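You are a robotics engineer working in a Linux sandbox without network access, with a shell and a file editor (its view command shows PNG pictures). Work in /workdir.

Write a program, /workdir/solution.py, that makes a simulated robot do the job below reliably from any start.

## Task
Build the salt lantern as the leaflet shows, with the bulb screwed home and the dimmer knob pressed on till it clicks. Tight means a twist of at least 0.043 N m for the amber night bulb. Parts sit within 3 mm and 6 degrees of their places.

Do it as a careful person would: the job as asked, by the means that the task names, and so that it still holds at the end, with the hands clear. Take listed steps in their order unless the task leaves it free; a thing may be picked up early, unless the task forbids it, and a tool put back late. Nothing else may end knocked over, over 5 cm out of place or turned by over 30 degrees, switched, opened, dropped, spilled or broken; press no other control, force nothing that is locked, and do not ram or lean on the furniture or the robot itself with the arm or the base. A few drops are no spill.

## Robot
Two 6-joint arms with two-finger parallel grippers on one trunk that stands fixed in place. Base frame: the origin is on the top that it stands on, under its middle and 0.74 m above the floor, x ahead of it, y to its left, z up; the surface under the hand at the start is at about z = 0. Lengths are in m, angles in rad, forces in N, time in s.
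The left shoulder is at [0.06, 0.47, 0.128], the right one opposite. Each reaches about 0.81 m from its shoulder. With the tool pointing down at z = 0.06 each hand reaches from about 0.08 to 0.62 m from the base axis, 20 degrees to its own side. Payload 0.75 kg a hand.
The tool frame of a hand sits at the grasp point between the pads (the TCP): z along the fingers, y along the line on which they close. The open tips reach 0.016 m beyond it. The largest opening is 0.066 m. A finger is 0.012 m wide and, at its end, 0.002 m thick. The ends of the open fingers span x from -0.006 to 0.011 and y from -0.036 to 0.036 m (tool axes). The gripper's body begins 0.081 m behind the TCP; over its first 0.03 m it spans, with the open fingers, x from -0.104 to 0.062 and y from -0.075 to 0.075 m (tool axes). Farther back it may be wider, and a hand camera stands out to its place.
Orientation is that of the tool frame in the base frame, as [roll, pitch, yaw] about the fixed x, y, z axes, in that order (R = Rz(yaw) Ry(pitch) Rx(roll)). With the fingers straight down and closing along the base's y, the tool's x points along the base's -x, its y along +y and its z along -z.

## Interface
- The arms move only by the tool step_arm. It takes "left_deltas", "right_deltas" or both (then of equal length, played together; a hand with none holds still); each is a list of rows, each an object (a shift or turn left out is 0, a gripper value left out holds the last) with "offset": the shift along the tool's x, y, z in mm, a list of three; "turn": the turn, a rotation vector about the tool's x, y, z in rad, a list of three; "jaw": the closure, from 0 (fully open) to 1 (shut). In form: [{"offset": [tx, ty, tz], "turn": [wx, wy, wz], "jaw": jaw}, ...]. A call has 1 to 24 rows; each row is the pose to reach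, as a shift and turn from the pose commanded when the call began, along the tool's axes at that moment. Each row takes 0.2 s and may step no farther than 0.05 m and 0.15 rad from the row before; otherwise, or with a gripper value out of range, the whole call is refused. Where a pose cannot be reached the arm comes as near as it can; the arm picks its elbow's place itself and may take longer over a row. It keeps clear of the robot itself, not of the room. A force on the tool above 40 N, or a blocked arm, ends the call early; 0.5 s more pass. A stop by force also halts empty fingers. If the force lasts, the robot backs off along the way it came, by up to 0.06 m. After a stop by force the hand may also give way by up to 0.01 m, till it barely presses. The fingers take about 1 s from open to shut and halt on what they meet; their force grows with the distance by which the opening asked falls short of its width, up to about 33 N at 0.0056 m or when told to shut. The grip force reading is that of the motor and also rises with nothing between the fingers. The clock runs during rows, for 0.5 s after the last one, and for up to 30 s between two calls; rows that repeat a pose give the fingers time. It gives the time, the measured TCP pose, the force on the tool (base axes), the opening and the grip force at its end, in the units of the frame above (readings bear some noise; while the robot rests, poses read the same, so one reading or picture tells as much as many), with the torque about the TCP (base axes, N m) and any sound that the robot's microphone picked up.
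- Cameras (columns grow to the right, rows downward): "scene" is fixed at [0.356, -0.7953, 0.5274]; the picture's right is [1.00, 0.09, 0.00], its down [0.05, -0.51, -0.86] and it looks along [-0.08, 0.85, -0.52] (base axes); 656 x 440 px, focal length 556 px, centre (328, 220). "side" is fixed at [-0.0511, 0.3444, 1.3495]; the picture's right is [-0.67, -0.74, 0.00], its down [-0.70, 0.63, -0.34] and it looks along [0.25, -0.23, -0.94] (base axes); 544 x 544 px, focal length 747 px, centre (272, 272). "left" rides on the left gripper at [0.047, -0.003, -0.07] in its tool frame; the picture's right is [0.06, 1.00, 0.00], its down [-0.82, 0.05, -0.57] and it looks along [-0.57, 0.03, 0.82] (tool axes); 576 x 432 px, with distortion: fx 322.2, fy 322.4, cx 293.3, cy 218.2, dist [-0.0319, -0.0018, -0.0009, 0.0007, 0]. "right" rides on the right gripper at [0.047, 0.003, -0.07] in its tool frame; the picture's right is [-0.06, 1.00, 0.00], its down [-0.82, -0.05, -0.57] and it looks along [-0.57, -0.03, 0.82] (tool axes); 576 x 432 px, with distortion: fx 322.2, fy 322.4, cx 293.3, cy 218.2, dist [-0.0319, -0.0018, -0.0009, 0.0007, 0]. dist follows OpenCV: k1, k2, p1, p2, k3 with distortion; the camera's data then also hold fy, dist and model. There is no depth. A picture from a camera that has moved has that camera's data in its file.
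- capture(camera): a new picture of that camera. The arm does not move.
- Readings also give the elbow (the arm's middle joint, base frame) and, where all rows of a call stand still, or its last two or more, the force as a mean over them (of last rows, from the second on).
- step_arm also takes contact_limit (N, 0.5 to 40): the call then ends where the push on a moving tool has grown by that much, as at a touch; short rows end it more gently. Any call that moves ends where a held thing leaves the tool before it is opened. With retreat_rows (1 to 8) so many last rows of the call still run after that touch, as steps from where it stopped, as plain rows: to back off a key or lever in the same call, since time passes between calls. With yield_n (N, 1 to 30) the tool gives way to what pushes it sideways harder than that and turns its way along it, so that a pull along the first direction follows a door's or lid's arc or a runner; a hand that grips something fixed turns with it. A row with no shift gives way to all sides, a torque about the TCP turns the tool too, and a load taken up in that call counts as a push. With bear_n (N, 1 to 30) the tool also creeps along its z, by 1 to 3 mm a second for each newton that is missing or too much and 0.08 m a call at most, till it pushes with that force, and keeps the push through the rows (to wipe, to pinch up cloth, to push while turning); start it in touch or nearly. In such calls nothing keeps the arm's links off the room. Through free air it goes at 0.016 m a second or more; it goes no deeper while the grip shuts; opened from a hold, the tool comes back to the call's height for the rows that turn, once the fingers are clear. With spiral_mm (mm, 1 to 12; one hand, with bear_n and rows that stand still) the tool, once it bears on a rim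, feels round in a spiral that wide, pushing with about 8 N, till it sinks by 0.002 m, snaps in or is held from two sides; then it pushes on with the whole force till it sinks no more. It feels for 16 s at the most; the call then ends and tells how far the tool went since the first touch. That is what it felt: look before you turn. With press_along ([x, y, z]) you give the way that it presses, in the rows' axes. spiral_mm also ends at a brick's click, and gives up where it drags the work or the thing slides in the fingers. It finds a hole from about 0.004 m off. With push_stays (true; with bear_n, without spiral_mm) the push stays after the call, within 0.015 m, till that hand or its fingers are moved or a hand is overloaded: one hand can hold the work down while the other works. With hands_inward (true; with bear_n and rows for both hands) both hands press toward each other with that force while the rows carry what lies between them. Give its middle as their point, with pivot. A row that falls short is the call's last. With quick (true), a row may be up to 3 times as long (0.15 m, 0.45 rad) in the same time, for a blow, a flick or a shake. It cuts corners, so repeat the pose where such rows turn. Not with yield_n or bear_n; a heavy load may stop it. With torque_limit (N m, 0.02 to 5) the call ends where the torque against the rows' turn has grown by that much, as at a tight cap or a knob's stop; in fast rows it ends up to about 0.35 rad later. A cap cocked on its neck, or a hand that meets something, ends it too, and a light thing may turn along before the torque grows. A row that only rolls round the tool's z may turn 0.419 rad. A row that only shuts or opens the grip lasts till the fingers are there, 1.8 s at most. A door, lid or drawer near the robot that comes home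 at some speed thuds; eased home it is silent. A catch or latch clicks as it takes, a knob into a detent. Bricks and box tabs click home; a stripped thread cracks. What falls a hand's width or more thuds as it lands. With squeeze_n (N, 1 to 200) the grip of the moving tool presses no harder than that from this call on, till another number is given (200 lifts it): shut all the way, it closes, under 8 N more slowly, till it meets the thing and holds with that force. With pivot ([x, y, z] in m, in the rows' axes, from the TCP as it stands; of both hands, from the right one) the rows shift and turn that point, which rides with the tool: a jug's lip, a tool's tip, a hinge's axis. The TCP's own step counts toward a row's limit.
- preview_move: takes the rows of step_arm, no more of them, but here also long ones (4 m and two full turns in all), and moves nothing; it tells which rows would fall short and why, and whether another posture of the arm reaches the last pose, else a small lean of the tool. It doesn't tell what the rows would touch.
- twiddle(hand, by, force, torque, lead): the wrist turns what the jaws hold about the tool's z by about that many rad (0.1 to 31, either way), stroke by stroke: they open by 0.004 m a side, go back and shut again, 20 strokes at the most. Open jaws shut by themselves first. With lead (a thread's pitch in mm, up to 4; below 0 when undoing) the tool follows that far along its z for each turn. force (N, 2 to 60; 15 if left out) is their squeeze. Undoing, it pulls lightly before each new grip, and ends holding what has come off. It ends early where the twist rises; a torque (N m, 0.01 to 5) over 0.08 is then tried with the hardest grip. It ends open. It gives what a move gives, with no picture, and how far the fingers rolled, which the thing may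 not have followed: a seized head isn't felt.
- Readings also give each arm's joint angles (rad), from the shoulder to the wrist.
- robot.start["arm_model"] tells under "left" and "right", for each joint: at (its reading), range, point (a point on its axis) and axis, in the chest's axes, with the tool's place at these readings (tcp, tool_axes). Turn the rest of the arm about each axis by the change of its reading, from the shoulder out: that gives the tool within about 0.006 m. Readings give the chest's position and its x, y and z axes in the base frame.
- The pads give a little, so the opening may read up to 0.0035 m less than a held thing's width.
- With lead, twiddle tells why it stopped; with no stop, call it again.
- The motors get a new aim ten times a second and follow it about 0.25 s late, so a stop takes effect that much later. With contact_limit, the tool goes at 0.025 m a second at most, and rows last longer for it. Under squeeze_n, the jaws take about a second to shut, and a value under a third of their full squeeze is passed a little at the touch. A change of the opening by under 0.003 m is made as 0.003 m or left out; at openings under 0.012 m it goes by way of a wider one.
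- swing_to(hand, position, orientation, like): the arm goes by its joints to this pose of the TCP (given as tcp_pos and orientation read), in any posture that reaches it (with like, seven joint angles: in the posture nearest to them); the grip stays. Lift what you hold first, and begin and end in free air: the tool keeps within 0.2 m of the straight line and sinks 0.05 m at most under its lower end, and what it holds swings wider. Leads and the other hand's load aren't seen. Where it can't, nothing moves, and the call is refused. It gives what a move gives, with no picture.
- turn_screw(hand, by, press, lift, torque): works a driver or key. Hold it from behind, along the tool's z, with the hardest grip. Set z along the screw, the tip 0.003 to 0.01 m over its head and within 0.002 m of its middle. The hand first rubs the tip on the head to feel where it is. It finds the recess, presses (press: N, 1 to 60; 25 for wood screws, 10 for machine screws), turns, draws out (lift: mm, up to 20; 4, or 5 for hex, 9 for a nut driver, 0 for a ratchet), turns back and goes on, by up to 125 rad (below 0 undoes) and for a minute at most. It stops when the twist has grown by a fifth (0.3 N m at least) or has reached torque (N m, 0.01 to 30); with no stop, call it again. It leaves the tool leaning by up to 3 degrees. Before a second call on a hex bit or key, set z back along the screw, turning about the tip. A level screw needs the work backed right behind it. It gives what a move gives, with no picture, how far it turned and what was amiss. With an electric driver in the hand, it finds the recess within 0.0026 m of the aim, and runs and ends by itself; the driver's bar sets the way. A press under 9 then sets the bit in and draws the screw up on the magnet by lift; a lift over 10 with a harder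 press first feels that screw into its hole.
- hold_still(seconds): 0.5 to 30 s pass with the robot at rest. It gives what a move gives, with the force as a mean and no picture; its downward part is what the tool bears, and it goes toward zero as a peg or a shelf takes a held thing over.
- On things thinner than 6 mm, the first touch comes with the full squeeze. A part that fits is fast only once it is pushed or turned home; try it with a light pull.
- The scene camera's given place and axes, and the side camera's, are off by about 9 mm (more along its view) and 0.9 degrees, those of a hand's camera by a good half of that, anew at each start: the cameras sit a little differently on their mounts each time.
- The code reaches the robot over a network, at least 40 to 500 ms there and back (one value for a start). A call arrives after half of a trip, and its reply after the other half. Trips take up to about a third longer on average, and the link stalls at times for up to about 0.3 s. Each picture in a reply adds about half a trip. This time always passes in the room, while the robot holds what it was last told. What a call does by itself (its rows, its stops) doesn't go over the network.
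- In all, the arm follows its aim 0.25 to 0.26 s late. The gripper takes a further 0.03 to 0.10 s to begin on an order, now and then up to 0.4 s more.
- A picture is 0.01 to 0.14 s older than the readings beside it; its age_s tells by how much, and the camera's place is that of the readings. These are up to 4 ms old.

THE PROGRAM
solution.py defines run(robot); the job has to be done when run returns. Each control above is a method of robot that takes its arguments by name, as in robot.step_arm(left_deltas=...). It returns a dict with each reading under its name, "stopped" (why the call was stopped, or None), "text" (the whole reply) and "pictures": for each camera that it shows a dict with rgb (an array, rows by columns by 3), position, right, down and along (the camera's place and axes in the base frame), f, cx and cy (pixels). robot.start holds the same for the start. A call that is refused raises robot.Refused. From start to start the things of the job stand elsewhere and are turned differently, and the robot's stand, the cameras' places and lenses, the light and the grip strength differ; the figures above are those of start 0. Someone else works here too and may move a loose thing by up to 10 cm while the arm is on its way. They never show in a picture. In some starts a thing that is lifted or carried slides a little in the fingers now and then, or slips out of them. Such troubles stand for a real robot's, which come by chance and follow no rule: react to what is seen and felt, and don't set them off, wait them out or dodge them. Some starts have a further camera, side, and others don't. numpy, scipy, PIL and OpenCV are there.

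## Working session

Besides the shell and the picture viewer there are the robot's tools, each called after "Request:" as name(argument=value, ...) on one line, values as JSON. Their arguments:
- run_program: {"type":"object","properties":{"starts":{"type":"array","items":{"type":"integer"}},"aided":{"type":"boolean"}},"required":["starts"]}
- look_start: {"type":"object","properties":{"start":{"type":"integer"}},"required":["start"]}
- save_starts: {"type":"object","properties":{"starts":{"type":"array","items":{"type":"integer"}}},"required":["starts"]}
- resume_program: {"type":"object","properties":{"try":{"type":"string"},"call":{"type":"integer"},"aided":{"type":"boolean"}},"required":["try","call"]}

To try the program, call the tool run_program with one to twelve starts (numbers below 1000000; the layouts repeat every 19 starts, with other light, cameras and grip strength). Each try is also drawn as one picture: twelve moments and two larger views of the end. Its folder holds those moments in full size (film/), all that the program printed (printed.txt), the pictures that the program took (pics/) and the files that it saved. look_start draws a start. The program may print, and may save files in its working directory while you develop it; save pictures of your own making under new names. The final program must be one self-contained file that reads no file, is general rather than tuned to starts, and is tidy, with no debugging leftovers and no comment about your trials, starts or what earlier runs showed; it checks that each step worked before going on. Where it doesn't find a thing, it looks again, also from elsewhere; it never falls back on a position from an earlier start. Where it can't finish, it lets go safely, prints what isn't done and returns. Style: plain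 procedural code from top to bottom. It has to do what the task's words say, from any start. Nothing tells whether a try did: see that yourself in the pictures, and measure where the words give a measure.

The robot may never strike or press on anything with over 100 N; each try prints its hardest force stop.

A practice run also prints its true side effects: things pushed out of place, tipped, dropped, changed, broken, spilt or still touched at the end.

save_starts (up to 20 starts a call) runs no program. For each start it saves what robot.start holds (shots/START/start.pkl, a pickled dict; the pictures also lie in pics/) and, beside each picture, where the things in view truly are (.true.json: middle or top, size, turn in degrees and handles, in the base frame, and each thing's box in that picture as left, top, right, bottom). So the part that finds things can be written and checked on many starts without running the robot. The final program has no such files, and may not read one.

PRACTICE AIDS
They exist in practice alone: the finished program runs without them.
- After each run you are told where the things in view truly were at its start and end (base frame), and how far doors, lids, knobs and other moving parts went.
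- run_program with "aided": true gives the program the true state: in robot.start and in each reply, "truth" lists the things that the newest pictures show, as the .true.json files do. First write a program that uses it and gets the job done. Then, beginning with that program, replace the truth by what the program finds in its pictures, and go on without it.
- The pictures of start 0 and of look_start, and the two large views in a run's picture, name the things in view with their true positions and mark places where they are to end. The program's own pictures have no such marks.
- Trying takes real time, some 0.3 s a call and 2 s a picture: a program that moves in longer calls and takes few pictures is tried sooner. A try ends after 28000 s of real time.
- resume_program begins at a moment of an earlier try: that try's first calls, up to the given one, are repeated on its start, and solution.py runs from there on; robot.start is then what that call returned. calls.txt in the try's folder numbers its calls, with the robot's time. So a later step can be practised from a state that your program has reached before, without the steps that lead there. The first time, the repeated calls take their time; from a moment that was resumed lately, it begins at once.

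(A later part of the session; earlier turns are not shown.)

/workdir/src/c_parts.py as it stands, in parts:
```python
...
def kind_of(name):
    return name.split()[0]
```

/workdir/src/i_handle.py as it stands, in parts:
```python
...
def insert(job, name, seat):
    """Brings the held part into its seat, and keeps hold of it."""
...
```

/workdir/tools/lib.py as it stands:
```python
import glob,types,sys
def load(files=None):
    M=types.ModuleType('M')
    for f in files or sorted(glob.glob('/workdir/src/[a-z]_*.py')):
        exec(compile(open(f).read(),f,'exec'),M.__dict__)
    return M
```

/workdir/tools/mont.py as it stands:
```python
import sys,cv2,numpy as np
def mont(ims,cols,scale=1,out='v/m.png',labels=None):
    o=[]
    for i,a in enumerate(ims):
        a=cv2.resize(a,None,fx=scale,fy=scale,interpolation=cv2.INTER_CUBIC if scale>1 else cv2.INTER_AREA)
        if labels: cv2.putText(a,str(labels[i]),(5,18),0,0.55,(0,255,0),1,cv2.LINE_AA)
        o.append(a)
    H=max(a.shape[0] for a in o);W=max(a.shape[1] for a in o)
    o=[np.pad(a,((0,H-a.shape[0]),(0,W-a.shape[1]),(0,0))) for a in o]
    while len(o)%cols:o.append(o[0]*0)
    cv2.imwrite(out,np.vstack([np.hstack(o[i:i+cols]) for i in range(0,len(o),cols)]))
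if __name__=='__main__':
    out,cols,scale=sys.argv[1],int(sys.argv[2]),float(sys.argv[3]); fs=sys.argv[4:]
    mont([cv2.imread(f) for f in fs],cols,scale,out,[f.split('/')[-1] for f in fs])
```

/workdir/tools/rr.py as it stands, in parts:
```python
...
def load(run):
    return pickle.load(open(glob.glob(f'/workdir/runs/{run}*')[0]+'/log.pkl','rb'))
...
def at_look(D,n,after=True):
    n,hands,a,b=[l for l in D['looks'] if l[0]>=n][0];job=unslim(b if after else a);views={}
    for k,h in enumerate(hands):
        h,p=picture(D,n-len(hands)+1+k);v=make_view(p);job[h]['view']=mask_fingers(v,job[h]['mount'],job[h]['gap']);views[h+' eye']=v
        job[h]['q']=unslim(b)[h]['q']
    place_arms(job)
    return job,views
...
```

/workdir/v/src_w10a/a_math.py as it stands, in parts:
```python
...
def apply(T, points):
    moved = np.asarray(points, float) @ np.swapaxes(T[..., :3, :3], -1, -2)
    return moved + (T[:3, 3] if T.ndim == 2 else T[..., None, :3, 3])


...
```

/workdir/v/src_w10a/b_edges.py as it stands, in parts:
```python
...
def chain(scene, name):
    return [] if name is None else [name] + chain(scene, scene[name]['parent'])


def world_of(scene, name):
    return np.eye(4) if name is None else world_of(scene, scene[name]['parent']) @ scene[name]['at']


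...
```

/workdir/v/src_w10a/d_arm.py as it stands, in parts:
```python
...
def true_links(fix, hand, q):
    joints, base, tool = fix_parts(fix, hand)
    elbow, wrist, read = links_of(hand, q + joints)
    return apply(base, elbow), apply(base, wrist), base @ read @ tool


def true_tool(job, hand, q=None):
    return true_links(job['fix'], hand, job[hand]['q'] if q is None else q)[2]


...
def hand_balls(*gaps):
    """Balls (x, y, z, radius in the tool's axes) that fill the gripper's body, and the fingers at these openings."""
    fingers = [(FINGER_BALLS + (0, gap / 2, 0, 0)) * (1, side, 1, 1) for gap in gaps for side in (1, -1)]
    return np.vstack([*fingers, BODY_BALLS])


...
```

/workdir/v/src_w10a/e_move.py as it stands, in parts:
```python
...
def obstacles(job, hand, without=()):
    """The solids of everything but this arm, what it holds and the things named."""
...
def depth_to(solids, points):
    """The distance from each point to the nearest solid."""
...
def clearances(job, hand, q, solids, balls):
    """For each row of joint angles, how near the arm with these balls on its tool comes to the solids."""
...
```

View /workdir/v/a1.png

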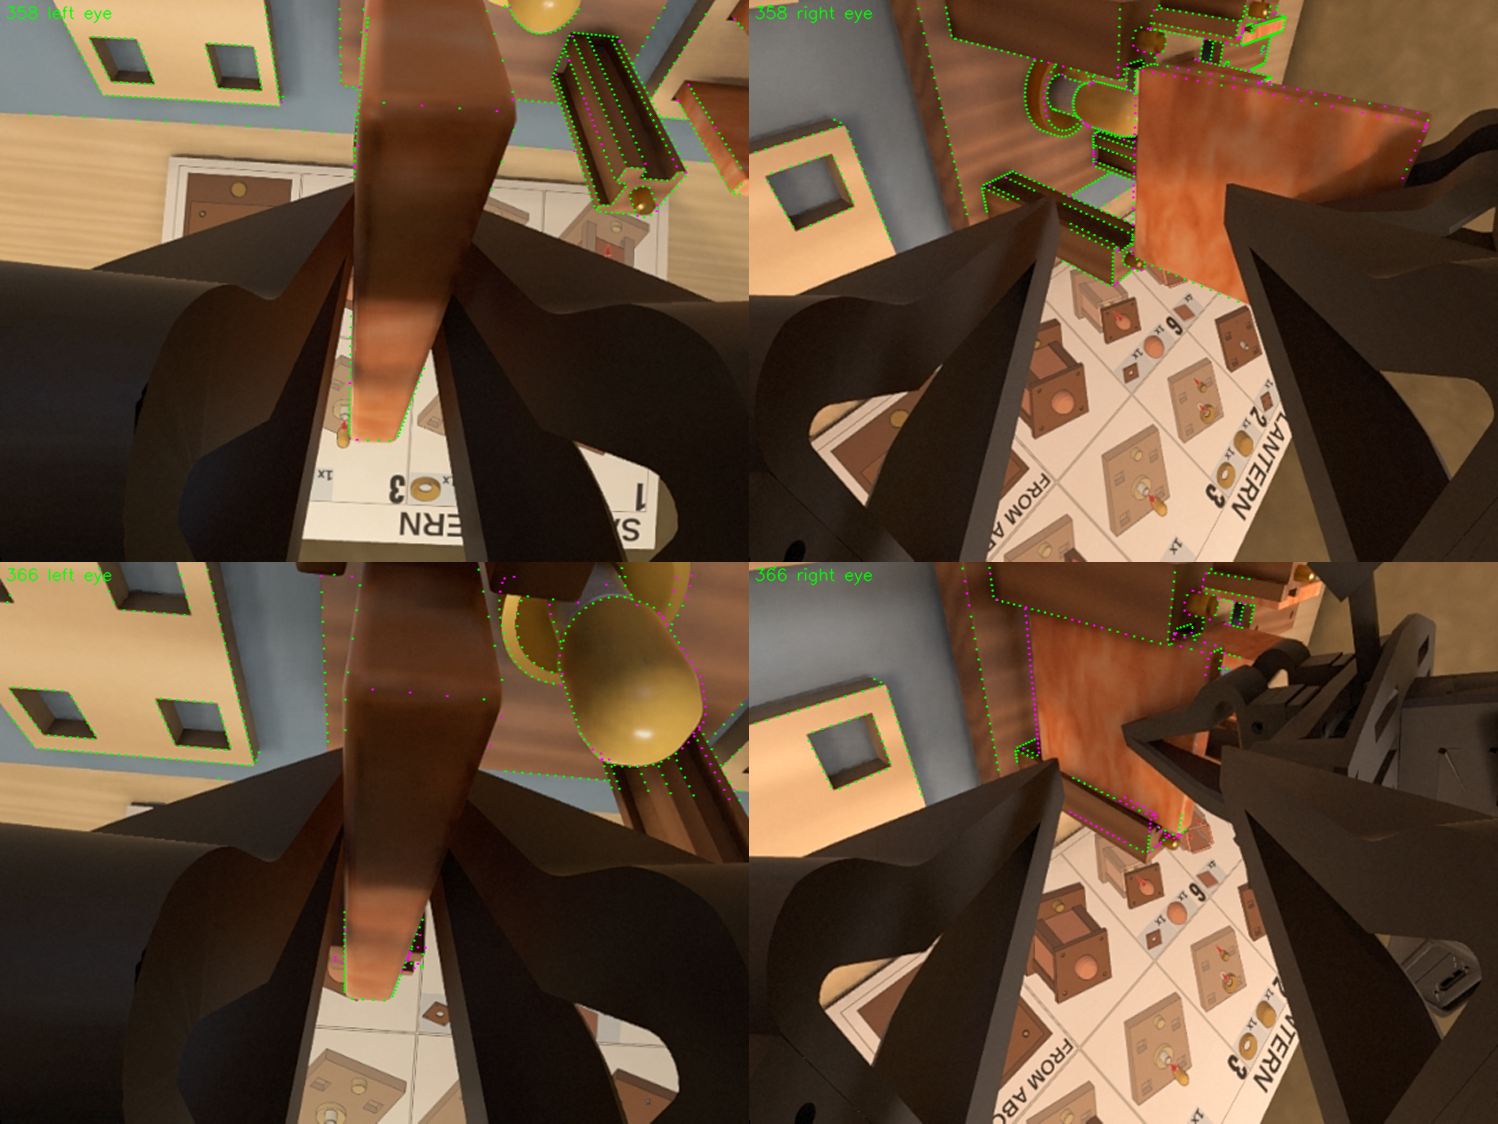

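View /workdir/v/a2.png

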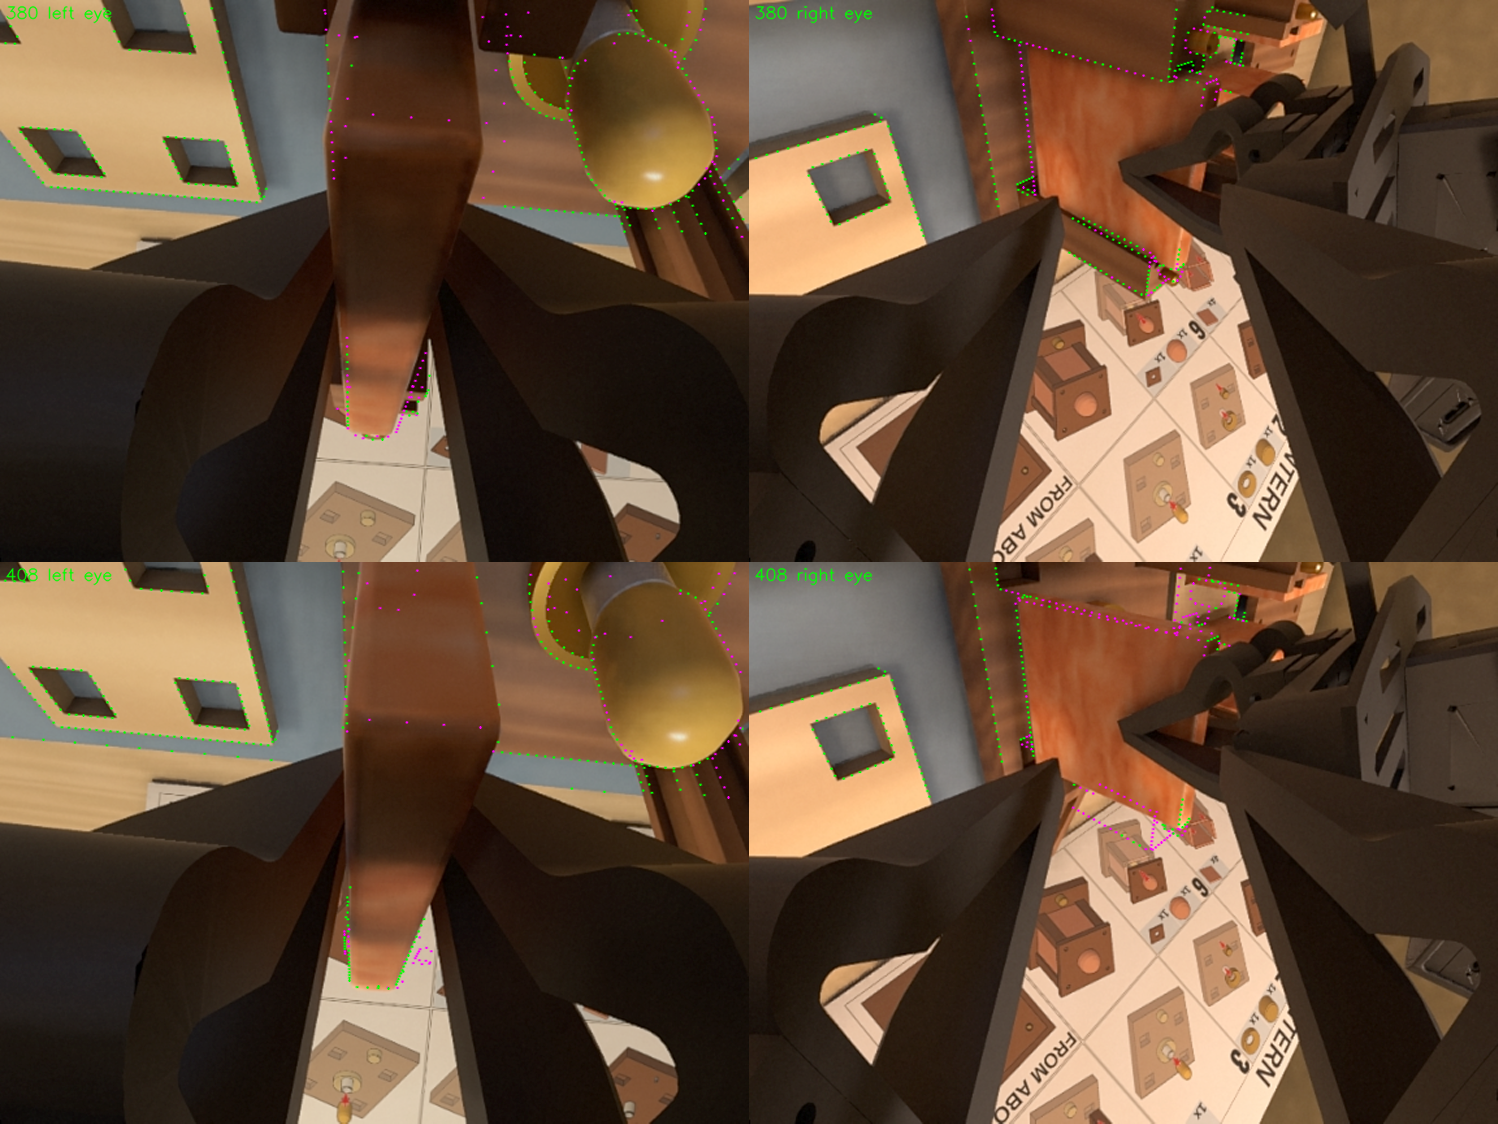

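```bash
cd /workdir; cat src/d_arm.py | sed -n 1,162p; cat src/h_grip.py | sed -n 1,276p
```

```text
# ---------------------------------------------------------------- the arms' geometry

HANDS = ('right', 'left')
OTHER = {'right': 'left', 'left': 'right'}
SHOULDER = {'right': np.array([0.06, -0.47, 0.128]), 'left': np.array([0.06, 0.47, 0.128])}
UPPER_ARM = np.array([0.05955, 0.0, 0.3])
FOREARM = 0.3
WRIST_TO_TCP = 0.1998
WIDEST = 0.066
LOWEST = np.array([-2.4, -1.1, 0.42, -2.4, 0.2, -2.95])
HIGHEST = np.array([2.4, 1.17, 2.7, 2.4, 2.12, 2.95])


def links_of(hand, q):
    """The elbow, the wrist and the tool's pose at these joint angles."""
    upper = spun(q[..., 0], 2) @ spun(q[..., 1], 1)
    fore = upper @ spun(q[..., 2], 1)
    axes = fore @ spun(q[..., 3], 2) @ spun(q[..., 4], 1) @ spun(q[..., 5], 2)
    elbow = SHOULDER[hand] + upper @ UPPER_ARM
    wrist = elbow + FOREARM * fore[..., 2]
    return elbow, wrist, pose(wrist + WRIST_TO_TCP * axes[..., 2], axes)


def joints_of(hand, tool):
    """The joint angles of a tool pose, elbow up and wrist bent forward; out of reach, the arm is straight."""
    wrist = tool[..., :3, 3] - WRIST_TO_TCP * tool[..., :3, 2] - SHOULDER[hand]
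    upper, kink = np.linalg.norm(UPPER_ARM), np.arctan2(UPPER_ARM[0], UPPER_ARM[2])
    bend = np.arccos(np.clip(((wrist ** 2).sum(-1) - upper ** 2 - FOREARM ** 2) / (2 * upper * FOREARM), -1, 1))
    waist = np.arctan2(wrist[..., 1], wrist[..., 0])
    lift = (np.arctan2(np.hypot(wrist[..., 0], wrist[..., 1]), wrist[..., 2]) - kink
            - np.arctan2(FOREARM * np.sin(bend), upper + FOREARM * np.cos(bend)))
    rest = np.swapaxes(spun(waist, 2) @ spun(lift + bend + kink, 1), -1, -2) @ tool[..., :3, :3]
    return np.stack([waist, lift, bend + kink, np.arctan2(rest[..., 1, 2], rest[..., 0, 2]),
                     np.arccos(np.clip(rest[..., 2, 2], -1, 1)), np.arctan2(rest[..., 2, 1], -rest[..., 2, 0])], -1)


def strain_of(q):
    """A cost for joint angles near their limits, infinite beyond them."""
    room = np.minimum(q - LOWEST, HIGHEST - q)
    cost = np.maximum(0, 1 - room / (0.3, 0.1, 0.4, 0.8, 0.25, 0.15)) ** 2 @ (1, 1, 4, 1, 1, 1)
    return np.where(room.min(-1) > 0, cost, np.inf)


# ---------------------------------------------------------------- where the hands truly are
# The motors' readings are off by some degrees. job['fix'] holds, for each arm, the offsets of its joints, of its
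# base, of its tool and a rest that holds only near the last posture seen; then the board's x, y and yaw.
# Every picture in which a hand's camera finds known things corrects it (a Kalman filter).

FIX_OF = {'right': slice(0, 24), 'left': slice(24, 48)}
LOCAL_DOUBT = doubt_of(0.4, 0.4, 0.12, 0.12)
ARM_DOUBT = np.r_[0.02, 0.02, 0.04, 0.05, 0.04, 0.05, doubt_of(4, 3, 0.6, 0.3), doubt_of(1.5, 2, 0.4, 0.4), LOCAL_DOUBT]


def fix_parts(fix, hand):
    joints, base, tool, local = fix[FIX_OF[hand]].reshape(4, 6)
    return joints, pose(SHOULDER[hand]) @ nudge(base) @ pose(-SHOULDER[hand]), nudge(tool + local)


def true_links(fix, hand, q):
    joints, base, tool = fix_parts(fix, hand)
    elbow, wrist, read = links_of(hand, q + joints)
    return apply(base, elbow), apply(base, wrist), base @ read @ tool


def true_tool(job, hand, q=None):
    return true_links(job['fix'], hand, job[hand]['q'] if q is None else q)[2]


def joints_to(job, hand, target):
    """The readings at which the tool truly has this pose."""
    joints, base, tool = fix_parts(job['fix'], hand)
    return joints_of(hand, inv(base) @ target @ inv(tool)) - joints


def over_board(fix, hand, q):
    return inv(flat(fix[48], fix[49], 0.0, fix[50])) @ true_links(fix, hand, q)[2]


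def fix_slopes(fix, hand, q):
    back = inv(over_board(fix, hand, q))
    slopes = np.zeros((6, len(fix)))
    for i in np.r_[FIX_OF[hand], 48:51]:
        slopes[:, i] = six_of(back @ over_board(fix + 1e-5 * (np.arange(len(fix)) == i), hand, q)) / 1e-5
    return slopes


def age_fix(job, hand):
    """Lets the local part of the fix fade with the way that the arm has gone since it was last seen."""
    arm = job[hand]
    keep = 0.95 * np.exp(-0.5 * (np.linalg.norm(arm['q'] - arm['seen at']) / 0.4) ** 2)
    local = np.arange(FIX_OF[hand].stop - 6, FIX_OF[hand].stop)
    job['fix'][local] *= keep
    job['spread'][local] *= keep
    job['spread'][:, local] *= keep
    job['spread'][local, local] += (1 - keep ** 2) * LOCAL_DOUBT ** 2
    arm['seen at'] = arm['q']


def tool_doubt(job, hand):
    slopes = fix_slopes(job['fix'], hand, job[hand]['q'])
    return np.sqrt(np.diag(slopes @ job['spread'] @ slopes.T))


def correct_fix(job, hand, seen, spread):
    """Takes in a sighting of the tool's pose over the board, unless it is too far from what was expected."""
    noise = 3 * spread + np.diag(doubt_of(0.15, 0.15, 0.06, 0.06) ** 2)
    fix, q = job['fix'], job[hand]['q']
    for _ in range(3):
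        slopes = fix_slopes(fix, hand, q)
        news = six_of(inv(over_board(fix, hand, q)) @ seen) + slopes @ (fix - job['fix'])
        weight = np.linalg.inv(slopes @ job['spread'] @ slopes.T + noise)
        gain = job['spread'] @ slopes.T @ weight
        fix = job['fix'] + gain @ news
    surprise = news @ weight @ news
    if surprise < 60:
        job['fix'], job['spread'] = fix, job['spread'] - gain @ slopes @ job['spread']
    return surprise < 60


# ---------------------------------------------------------------- the arms' bulk

FINGER_BALLS = MM * np.array([(-1, 2, 14, 2.5), (6, 2, 14, 2.5), (-3, 5, 2, 5), (7, 5, 2, 5), (-7, 9, -12, 7.5),
                              (8, 9, -12, 7.5), (-11, 13, -28, 10), (8, 13, -28, 10), (-16, 18, -48, 13),
                              (8, 18, -48, 13), (-22, 24, -70, 16), (8, 24, -70, 16), (-15, 8, -24, 5.5),
                              (-20, 10, -36, 6.5), (-25, 12, -49, 7)])
BODY_BALLS = MM * np.array([(x, y, -97, 18) for x in (-28, 0, 28) for y in (-58, -29, 0, 29, 58)]
                           + [(50, -12, -82, 18), (50, 12, -82, 18), (-88, 0, -110, 29), (-58, 0, -115, 26),
                              (0, 0, -135, 45), (0, 0, -170, 42), (0, 0, -200, 42)])


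def hand_balls(*gaps):
    """Balls (x, y, z, radius in the tool's axes) that fill the gripper's body, and the fingers at these openings."""
    fingers = [(FINGER_BALLS + (0, gap / 2, 0, 0)) * (1, side, 1, 1) for gap in gaps for side in (1, -1)]
    return np.vstack([*fingers, BODY_BALLS])


def hand_shape(gap):
    steps = MM * np.array([(2, 3, 15, 7, 2, 16), (0, 7, 28, 14, -14, 2), (-2, 13, 40, 22, -38, -14),
                           (-5, 23, 62, 38, -81, -38)])
    fingers = [block(x, side * (gap / 2 + y), *rest) for x, y, *rest in steps for side in (-1, 1)]
    return shape(solids=fingers + [block(0, 0, 0.090, 0.150, -0.115, -0.081), block(0.050, 0, 0.036, 0.056, -0.100, -0.064),
                                   block(-0.075, 0, 0.076, 0.050, -0.138, -0.086), rod(0, 0, 0.045, -0.240, -0.115)])


def limb(start, end, radius):
    along = unit(end - start)
    across = unit(np.cross(along, (0.1, 0.9, 0.3)))
    return frame(pose(start, np.column_stack([across, np.cross(along, across), along])), use=0,
                 form=shape(solids=[rod(0, 0, radius, -radius, np.linalg.norm(end - start) + radius)]))


def place_arms(job):
    """Brings the board and the arms in the scene up to date."""
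    scene = job['scene']
    if 'board' in scene:
        scene['board']['at'] = flat(job['fix'][48], job['fix'][49], 0.0, job['fix'][50])
    for hand in HANDS:
        elbow, wrist, tool = true_links(job['fix'], hand, job[hand]['q'])
        scene[hand] = frame(tool, form=hand_shape(job[hand]['gap']), use=0)
        scene[hand + ' eye'] = frame(job[hand]['mount'], parent=hand)
        scene[hand + ' forearm'] = limb(elbow, wrist, 0.04)
        scene[hand + ' upper arm'] = limb(SHOULDER[hand], elbow, 0.05)
# ---------------------------------------------------------------- choosing a grip

PAD = np.array([0.002, 0.0, 0.008])
TIP = np.array([0.0025, 0.0, 0.016])
DOWN = np.diag([-1.0, 1.0, -1.0])
WIDTH = {'knob': 0.026, 'reflector': 0.052, 'bulb': 0.026, 'post': 0.026, 'tile': 0.012, 'roof': 0.0515, 'dome': 0.054}
OPENING = {'knob': 0.046, 'reflector': WIDEST, 'bulb': 0.039, 'post': 0.044, 'tile': 0.030, 'roof': 0.063, 'dome': WIDEST}
WAIST = {'knob': 0.012, 'reflector': 0.0105, 'dome': 0.018, 'bulb': 0.026}
DEPTHS = ((0.0, 0.044), (0.4, 0.030), (1.0, 0.018))
ROUND = flat(0.0, 0.0, 0.0, np.arange(24) * 15 * DEG)


def grip(point, bearing, tilt):
    """The tool's pose, in a part's axes, with the pads at the point. With tilt above 0 the camera is uppermost."""
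    return pose(point, spun(bearing, 2) @ DOWN @ spun(tilt * DEG, 1)) @ pose(-PAD)


def post_grip(high, k, tilt):
    """The pads lie beside the groove that they would else sink into."""
    return grip((-0.005 * (1 - k % 2), 0.005 * (k % 2), high), k * np.pi / 2, tilt)


def grips_of(kind):
    """Pairs of a cost and a grip with which a part can be built in."""
    if kind in ('knob', 'reflector', 'dome'):
        return [((t / 25) ** 2, grip((0, 0, WAIST[kind] + abs(t) * 0.02 * MM), 0, t)) for t in range(-40, 41, 10)]
    if kind == 'bulb':
        return [(cost, pose((0, 0, high + PAD[2]), DOWN)) for cost, high in ((0.0, 0.041), (0.8, 0.045))]
    if kind == 'post':
        return [((t / 30) ** 2 + cost, post_grip(POST_HIGH - down, k, t))
                for cost, down in DEPTHS for k in range(4) for t in range(-50, 51, 10)]
    if kind == 'tile':
        return [((t / 30) ** 2 + cost, grip((0, 0, TILE_HIGH - down), side * np.pi / 2, t))
                for cost, down in DEPTHS for side in (-1, 1) for t in range(-40, 41, 10)]
    return [((t / 20) ** 2, turn(z=k * np.pi / 2) @ grip((0, 0.0473, 0.0095), side, t))
            for k in range(4) for side in (0, np.pi) for t in range(-30, 31, 10)]


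def any_grips(kind):
    """Pairs of a cost and a grip with which a part can be taken up however it lies, and be handed over."""
    tilts = range(-165, 181, 15)
    if kind in LOOSE:
        heights = ((0.0, WAIST[kind]), (0.6, 0.042))[:1 + (kind == 'bulb')]
        return [(cost + 150 * out, grip((0, 0, high), 0, t) @ shift(z=-out))
                for cost, high in heights for out in (0, 0.0035) for t in tilts]
    if kind == 'post':
        return [(abs(z - 0.04) * 15, post_grip(z, k, t))
                for z in (0.02, 0.04, 0.065, 0.095) for k in range(4) for t in tilts]
    if kind == 'tile':
        return [(0.0, grip((0, 0, TILE_HIGH / 2), side * np.pi / 2, t) @ shift(z=-out))
                for out in (0.01, 0.03) for side in (-1, 1) for t in tilts]
    return [(cost, over @ hold) for cost, hold in grips_of(kind) for over in (np.eye(4), shift(z=ROOF_HIGH) @ turn(x=np.pi))]


def fits_hand(kind, hold):
    """Whether the part keeps clear of the gripper's body and the camera in this grip."""
    solids = np.array([np.r_[s[:3], np.eye(3).ravel(), s[3:]] for s in SHAPES[kind]['solids']])
    return (depth_to(solids, apply(hold, BODY_BALLS[:, :3])) - BODY_BALLS[:, 3]).min() > 0.007


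def depth_of(kind, hold):
    """How far the part reaches back between the fingers, from their tips."""
    solids = SHAPES[kind]['solids']
    rims = np.vstack([solids[:, :3] + solids[:, 3:6] * corner for corner in np.column_stack(grid_of(*[(-1, 1)] * 3))])
    return float(np.clip(0.016 - apply(inv(hold), rims)[:, 2].min(), 0.015, 0.06))


def reach_cost(job, hand, tools, rise):
    """The strain of tool poses together with that of the same poses raised, and drawn back."""
    low, high, back = (joints_to(job, hand, poses) for poses in (tools, shift(z=rise) @ tools, tools @ shift(z=-0.06)))
    return (strain_of(low) + 0.5 * strain_of(high) + 0.3 * np.minimum(strain_of(back), 12)
            + np.where(np.abs(low - high).max(-1) > 0.3 + 8 * rise, np.inf, 0))


def cheapest_clear(job, hand, tools, costs, rise, solids, balls, limit=np.inf):
    """Of these tool poses, the cost and index of the best one that the hand can come down to without touching."""
    best = (limit, None)
    for i in np.argsort(costs):
        if costs[i] >= best[0]:
            break
        way = np.array([tools[i], shift(z=0.006) @ tools[i], shift(z=rise / 2) @ tools[i], shift(z=rise) @ tools[i],
                        tools[i] @ shift(z=-0.02), tools[i] @ shift(z=-0.04), tools[i] @ shift(z=-0.06)])
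        room = clearances(job, hand, joints_to(job, hand, way), solids, balls)
        total = costs[i] + 4 * max(0, 1 - room[1:].min() / 0.009) ** 2
        if room.min() > 0 and total < best[0]:
            best = (total, i)
    return best


def fixed_obstacles(job, hand, name):
    return obstacles(job, hand, [n for n in job['scene'] if n == name or kind_of(chain(job['scene'], n)[-1]) in HANDS])


def spins_of(kind):
    return ROUND if kind in LOOSE else ROUND[:1]


def takes_of(job, name, hand, grips):
    """The costs of the grips that fit, the grips, the part's equal turns, and the cost of reaching each at each turn."""
    kind, at = kind_of(name), world_of(job['scene'], name)
    spins = spins_of(kind)
    base, holds = (np.array(column) for column in zip(*[g for g in grips if fits_hand(kind, g[1])]))
    tools = at @ spins @ holds[:, None]
    before = tools @ np.array([[shift(z=-depth_of(kind, hold) - 0.012)] for hold in holds])
    slant = np.abs(tools[..., 2, 1])
    costs = reach_cost(job, hand, tools, 0.03) + 3 * slant
    for failed in job['failed grips']:
        costs += 3 * (np.abs(tools - failed) < (0.2, 0.2, 0.2, 0.015)).all((2, 3))
    possible = (slant < (0.75 if kind == 'tile' else 0.6)) & (tools[..., 2, 2] < -0.3)
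    possible &= np.isfinite(strain_of(joints_to(job, hand, before)))
    return base, holds, spins, np.where(possible, costs, np.inf)


def plan_grip(job, name, seats, rise):
    """The cost, hand and grip that take a part from where it is to one of the seats (poses in the world's axes).
    The grip is in the part's axes."""
    kind, at = kind_of(name), world_of(job['scene'], name)
    best = (np.inf, None, None)
    for hand in HANDS:
        solids, balls = fixed_obstacles(job, hand, name), hand_balls(OPENING[kind], WIDTH[kind])
        base, holds, spins, take_costs = takes_of(job, name, hand, grips_of(kind))
        put_costs = reach_cost(job, hand, seats @ holds[:, None], rise)
        least = base + take_costs.min(1) + put_costs.min(1)
        for g in np.argsort(least):
            if least[g] >= best[0]:
                break
            take, i = cheapest_clear(job, hand, at @ spins @ holds[g], take_costs[g], 0.03, solids, balls)
            if i is not None:
                costs = base[g] + take + put_costs[g]
                total, j = cheapest_clear(job, hand, seats @ holds[g], costs, rise, solids, balls, best[0])
                if j is not None:
                    best = (total, hand, spins[i] @ holds[g])
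    return best


def final_grips(job, name, hand, seats, rise):
    """Pairs of a cost and a grip with which this hand can bring a part to one of the seats."""
    kind = kind_of(name)
    solids, balls = fixed_obstacles(job, hand, name), hand_balls(OPENING[kind], WIDTH[kind])
    found = []
    for base, hold in grips_of(kind):
        if fits_hand(kind, hold):
            costs = base + reach_cost(job, hand, seats @ hold, rise)
            cost, j = cheapest_clear(job, hand, seats @ hold, costs, rise, solids, balls)
            if j is not None:
                found.append((cost, hold))
    return sorted(found, key=lambda pair: pair[0])[:30]


def room_between(kind, first, second):
    """How near two hands come when one takes a part, with the second grip, from the other."""
    def swept(hold, gap, backs):
        balls = hand_balls(gap)
        return np.vstack([np.c_[apply(hold @ shift(z=-back), balls[:, :3]), balls[:, 3]] for back in backs])

    gaps = []
    for staying, moving in ((first, second), (second, first)):
        a, b = swept(staying, WIDTH[kind], (0,)), swept(moving, OPENING[kind], (0, 0.012, 0.03, 0.06))
        gaps.append((np.linalg.norm(a[:, None, :3] - b[:, :3], axis=2) - a[:, 3:] - b[:, 3]).min())
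    return min(gaps)


def plan_handover(job, name, giver, first, grips):
    """The cost, the giver's tool pose and the taker's grip (one of these) for passing a part on in the air."""
    kind, taker = kind_of(name), OTHER[giver]
    options = []
    for cost, hold in grips:
        for spin in spins_of(kind)[::2]:
            room = room_between(kind, first, spin @ hold)
            if room > 0.0005:
                options.append((cost + 6 * max(0, 1 - room / 0.009) ** 2, spin @ hold))
    if not options:
        return np.inf, None, None
    x, y, z, bearing, lean, roll = grid_of((0.21, 0.28, 0.35), (-0.1, 0.0, 0.1), (0.15, 0.21, 0.28),
                                           np.arange(-4, 5) * 20 * DEG, np.arange(6) * 20 * DEG, np.arange(12) * 30 * DEG)
    bearing = bearing + np.arctan2(y - SHOULDER[taker][1], x - SHOULDER[taker][0])
    tools = pose(np.c_[x, y, z], spun(bearing, 2) @ spun(np.pi - lean, 1) @ spun(roll, 2))
    costs = 8 * z + lean ** 2 + sum(strain_of(joints_to(job, taker, tools @ shift(z=-back))) for back in (0, 0.06))
    tools, costs = tools[np.argsort(costs)[:6000]], np.sort(costs)[:6000]
    solids = fixed_obstacles(job, giver, name)
    best = (np.inf, None, None)
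    for cost, hold in sorted(options, key=lambda pair: pair[0])[:8]:
        others = tools @ inv(hold) @ first
        totals = cost + costs + sum(strain_of(joints_to(job, giver, others @ shift(z=-back))) for back in (0, 0.06))
        apart = WRIST_TO_TCP * (others[:, 1, 2] - tools[:, 1, 2]) * np.sign(SHOULDER[taker][1])
        totals[apart < 0.12] = np.inf
        for some in np.array_split(np.argsort(totals)[:600], 12):
            if totals[some[0]] >= best[0]:
                break
            for hand, poses, grasp in ((taker, tools, hold), (giver, others, first)):
                balls = np.vstack([hand_balls(OPENING[kind]), part_balls(kind, inv(grasp))])
                totals[some[clearances(job, hand, joints_to(job, hand, poses[some]), solids, balls) < 0.025]] = np.inf
            i = some[np.argmin(totals[some])]
            if totals[i] < best[0]:
                best = (totals[i], others[i], hold)
    return best


def can_pass(kind, first, second):
    return any(first[:3, 2] @ hold[:3, 2] > -0.6 and room_between(kind, first, hold) > 0.005
               for hold in spins_of(kind)[::6] @ second)


def one_step_back(kind, grips):
    """From each hand's pairs of a cost and a grip, those from which a part can be handed over to one of them."""
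    found = {}
    for hand in HANDS:
        later = grips[OTHER[hand]][:8]
        pairs = [(7 + base + next((cost for cost, then in later if can_pass(kind, hold, then)), np.inf), hold)
                 for base, hold in any_grips(kind) if later and fits_hand(kind, hold)]
        found[hand] = sorted([pair for pair in pairs if np.isfinite(pair[0])], key=lambda pair: pair[0])
    return found


def plan_passing(job, name, starts, seats, rise):
    """The best first handover toward a grip that suits a seat, at once or after one or two more. Starts are triples of
    a cost, a hand and its grip, cheapest first. Gives the whole cost, the start's index, the giver's tool pose and
    the taker's grip."""
    grips = {hand: final_grips(job, name, hand, seats, rise) for hand in HANDS}
    best = (np.inf, 0, None, None)
    for more in range(3):
        for i, (cost, giver, first) in enumerate(starts):
            if cost + 2 + 7 * more < best[0]:
                passing, tool, hold = plan_handover(job, name, giver, first, grips[OTHER[giver]])
                if cost + passing < best[0]:
                    best = (cost + passing, i, tool, hold)
        if more == 2 or best[0] < starts[0][0] + 9 + 7 * more:
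            return best
        grips = one_step_back(kind_of(name), grips)


def ways_to_take(job, name):
    """Triples of a cost, a hand and a grip with which a part can be taken up as it lies, cheapest first."""
    kind, at = kind_of(name), world_of(job['scene'], name)
    found = []
    for hand in HANDS:
        solids, balls = fixed_obstacles(job, hand, name), hand_balls(OPENING[kind])
        base, holds, spins, costs = takes_of(job, name, hand, any_grips(kind))
        tools = at @ spins @ holds[:, None]
        costs = costs + base[:, None] + 2 * (1 + tools[..., 2, 2])
        for g in np.argsort(costs.min(1))[:40]:
            cost, i = cheapest_clear(job, hand, tools[g], costs[g], 0.03, solids, balls)
            if i is not None:
                found.append((cost, hand, spins[i] @ holds[g]))
    return sorted(found, key=lambda way: way[0])


def plan_relay(job, name, seats, rise):
    """The cost, hand and grip for taking a part up so that it can be handed on till it can be brought to a seat."""
    ways = ways_to_take(job, name)
    if not ways:
        return np.inf, None, None
    cost, i, _, _ = plan_passing(job, name, ways, seats, rise)
    return (min(cost, 40), *ways[i][1:])


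def plan_seat(job, name, seats, rise):
    """The cost and index of the seat that suits the grip on a held part best; the index is None if none does."""
    hand = job['scene'][name]['parent']
    tools = shift(z=0.004) @ seats @ inv(job['scene'][name]['at'])
    return cheapest_clear(job, hand, tools, reach_cost(job, hand, tools, rise), rise, fixed_obstacles(job, hand, name),
                          hand_balls(job[hand]['gap'], min(WIDEST, job[hand]['gap'] + 0.012)))


def seats_of(kind, k=0):
    """Where a part belongs, in the plinth's axes, in all its equal turns; and the height over that at which it first
    meets what takes it."""
    quarter = turn(z=k * np.pi / 2)
    roof = POST_HIGH - HOLE_DEEP
    return {'knob': (shift(y=SHAFT_AT) @ ROUND, SHAFT_HIGH),
            'reflector': (ROUND, SOCKET_HIGH),
            'bulb': (shift(z=SOCKET_HIGH - 0.014) @ ROUND, 0.014),
            'post': (quarter @ shift(POST_REACH, -POST_REACH, -HOLE_DEEP) @ ROUND[:1], HOLE_DEEP),
            'tile': (quarter @ shift(0.0562) @ ROUND[::12], roof),
            'roof': (shift(z=roof) @ ROUND[::6], 0.010),
            'dome': (shift(z=roof + ROOF_HIGH - 0.008) @ ROUND, 0.008)}[kind]
```

```bash
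cd /workdir; cat > /tmp/t1.py <<'E'
import sys;sys.path.insert(0,'/workdir/tools')
from rr import *
np.set_printoptions(precision=3,suppress=True,linewidth=160)
D=load('033_start109')
for n in (366,408,436):
    job,views=at_look(D,n)
    h='left';q=job[h]['q'];T=true_tool(job,h)
    print(n,'q',q,'\n',T)
    print('links',[np.round(x,3) for x in true_links(job['fix'],h,q[None])[:2]])
    balls=hand_balls(job[h]['gap'])
    for name,f in job['scene'].items():
        if f['form'] is None or kind_of(chain(job['scene'],name)[-1])==h: continue
        s=obstacles(job,h,[o for o in job['scene'] if o!=name])
        if len(s)==0: continue
        c=clearances(job,h,q,s,balls)[0]
        if c<0.03:
            p=apply(T,balls[:,:3]);d=depth_to(s,p)-balls[:,3];i=d.argmin()
            print('  ',name,round(c*1000,1),balls[i]*1000,round(d[i]*1000,1),world_of(job['scene'],name)[:3,3])
E
python3 /tmp/t1.py; ls runs/033_start109*/film; grep -n "" runs/033_start109*/calls.txt | sed -n '361,367p;397,398p;405,408p' | cut -c1-200
```

```text
366 q [-1.131  0.568  1.109  0.3    1.261 -1.242] 
 [[-0.931 -0.031  0.363  0.349]
 [-0.043  0.999 -0.023  0.003]
 [-0.362 -0.037 -0.931  0.132]
 [ 0.     0.     0.     1.   ]]
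links [array([[0.15 , 0.278, 0.349]]), array([[0.276, 0.007, 0.318]])]
   right -16.3 [ 28. -58. -97.  18.] -16.3 [ 0.315 -0.092  0.189]
   post 0 20.3 [  8.   18.6 -28.   10. ] 20.3 [0.293 0.005 0.021]
   post 1 29.5 [ -7.   14.6 -12.    7.5] 29.5 [0.401 0.007 0.022]
408 q [-1.156  0.547  1.169  0.377  1.181 -1.293] 
 [[-0.901 -0.01   0.435  0.349]
 [-0.035  0.998 -0.05  -0.002]
 [-0.433 -0.061 -0.899  0.131]
 [ 0.     0.     0.     1.   ]]
links [array([[0.144, 0.28 , 0.353]]), array([[0.262, 0.008, 0.311]])]
   right -12.5 [ 28. -58. -97.  18.] -12.5 [ 0.318 -0.094  0.188]
   post 0 17.5 [  8.   18.6 -28.   10. ] 17.5 [0.294 0.005 0.02 ]
   post 1 29.9 [-1.  -7.6 14.   2.5] 29.9 [0.402 0.006 0.024]
436 q [-1.151  0.548  1.172  0.379  1.183 -1.299] 
 [[-0.9   -0.021  0.434  0.352]
 [-0.043  0.998 -0.042  0.001]
 [-0.433 -0.057 -0.9    0.129]
 [ 0.     0.     0.     1.   ]]
links [array([[0.145, 0.28 , 0.353]]), array([[0.265, 0.009, 0.309]])]
   right -14.8 [ 28. -58. -97.  18.] -14.8 [ 0.318 -0.094  0.187]
   post 0 18.9 [  8.   18.6 -28.   10. ] 18.9 [0.294 0.005 0.02 ]
   post 1 27.3 [-1.  -7.6 14.   2.5] 27.3 [0.402 0.006 0.024]
00_0s.png
01_40s.png
02_89s.png
03_154s.png
04_219s.png
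05_308s.png
06_471s.png
07_662s.png
08_863s.png
09_1068s.png
10_1249s.png
11_1408s.png
361:361 863.4 s capture
362:362 870.2 s step_arm
363:363 872.7 s step_arm
364:364 876.4 s step_arm
365:365 876.6 s capture
366:366 876.9 s capture
367:367 883.5 s step_arm
397:397 958.0 s step_arm
398:398 960.7 s step_arm
405:405 974.9 s step_arm
406:406 978.4 s step_arm
407:407 978.6 s capture
408:408 978.9 s capture
```

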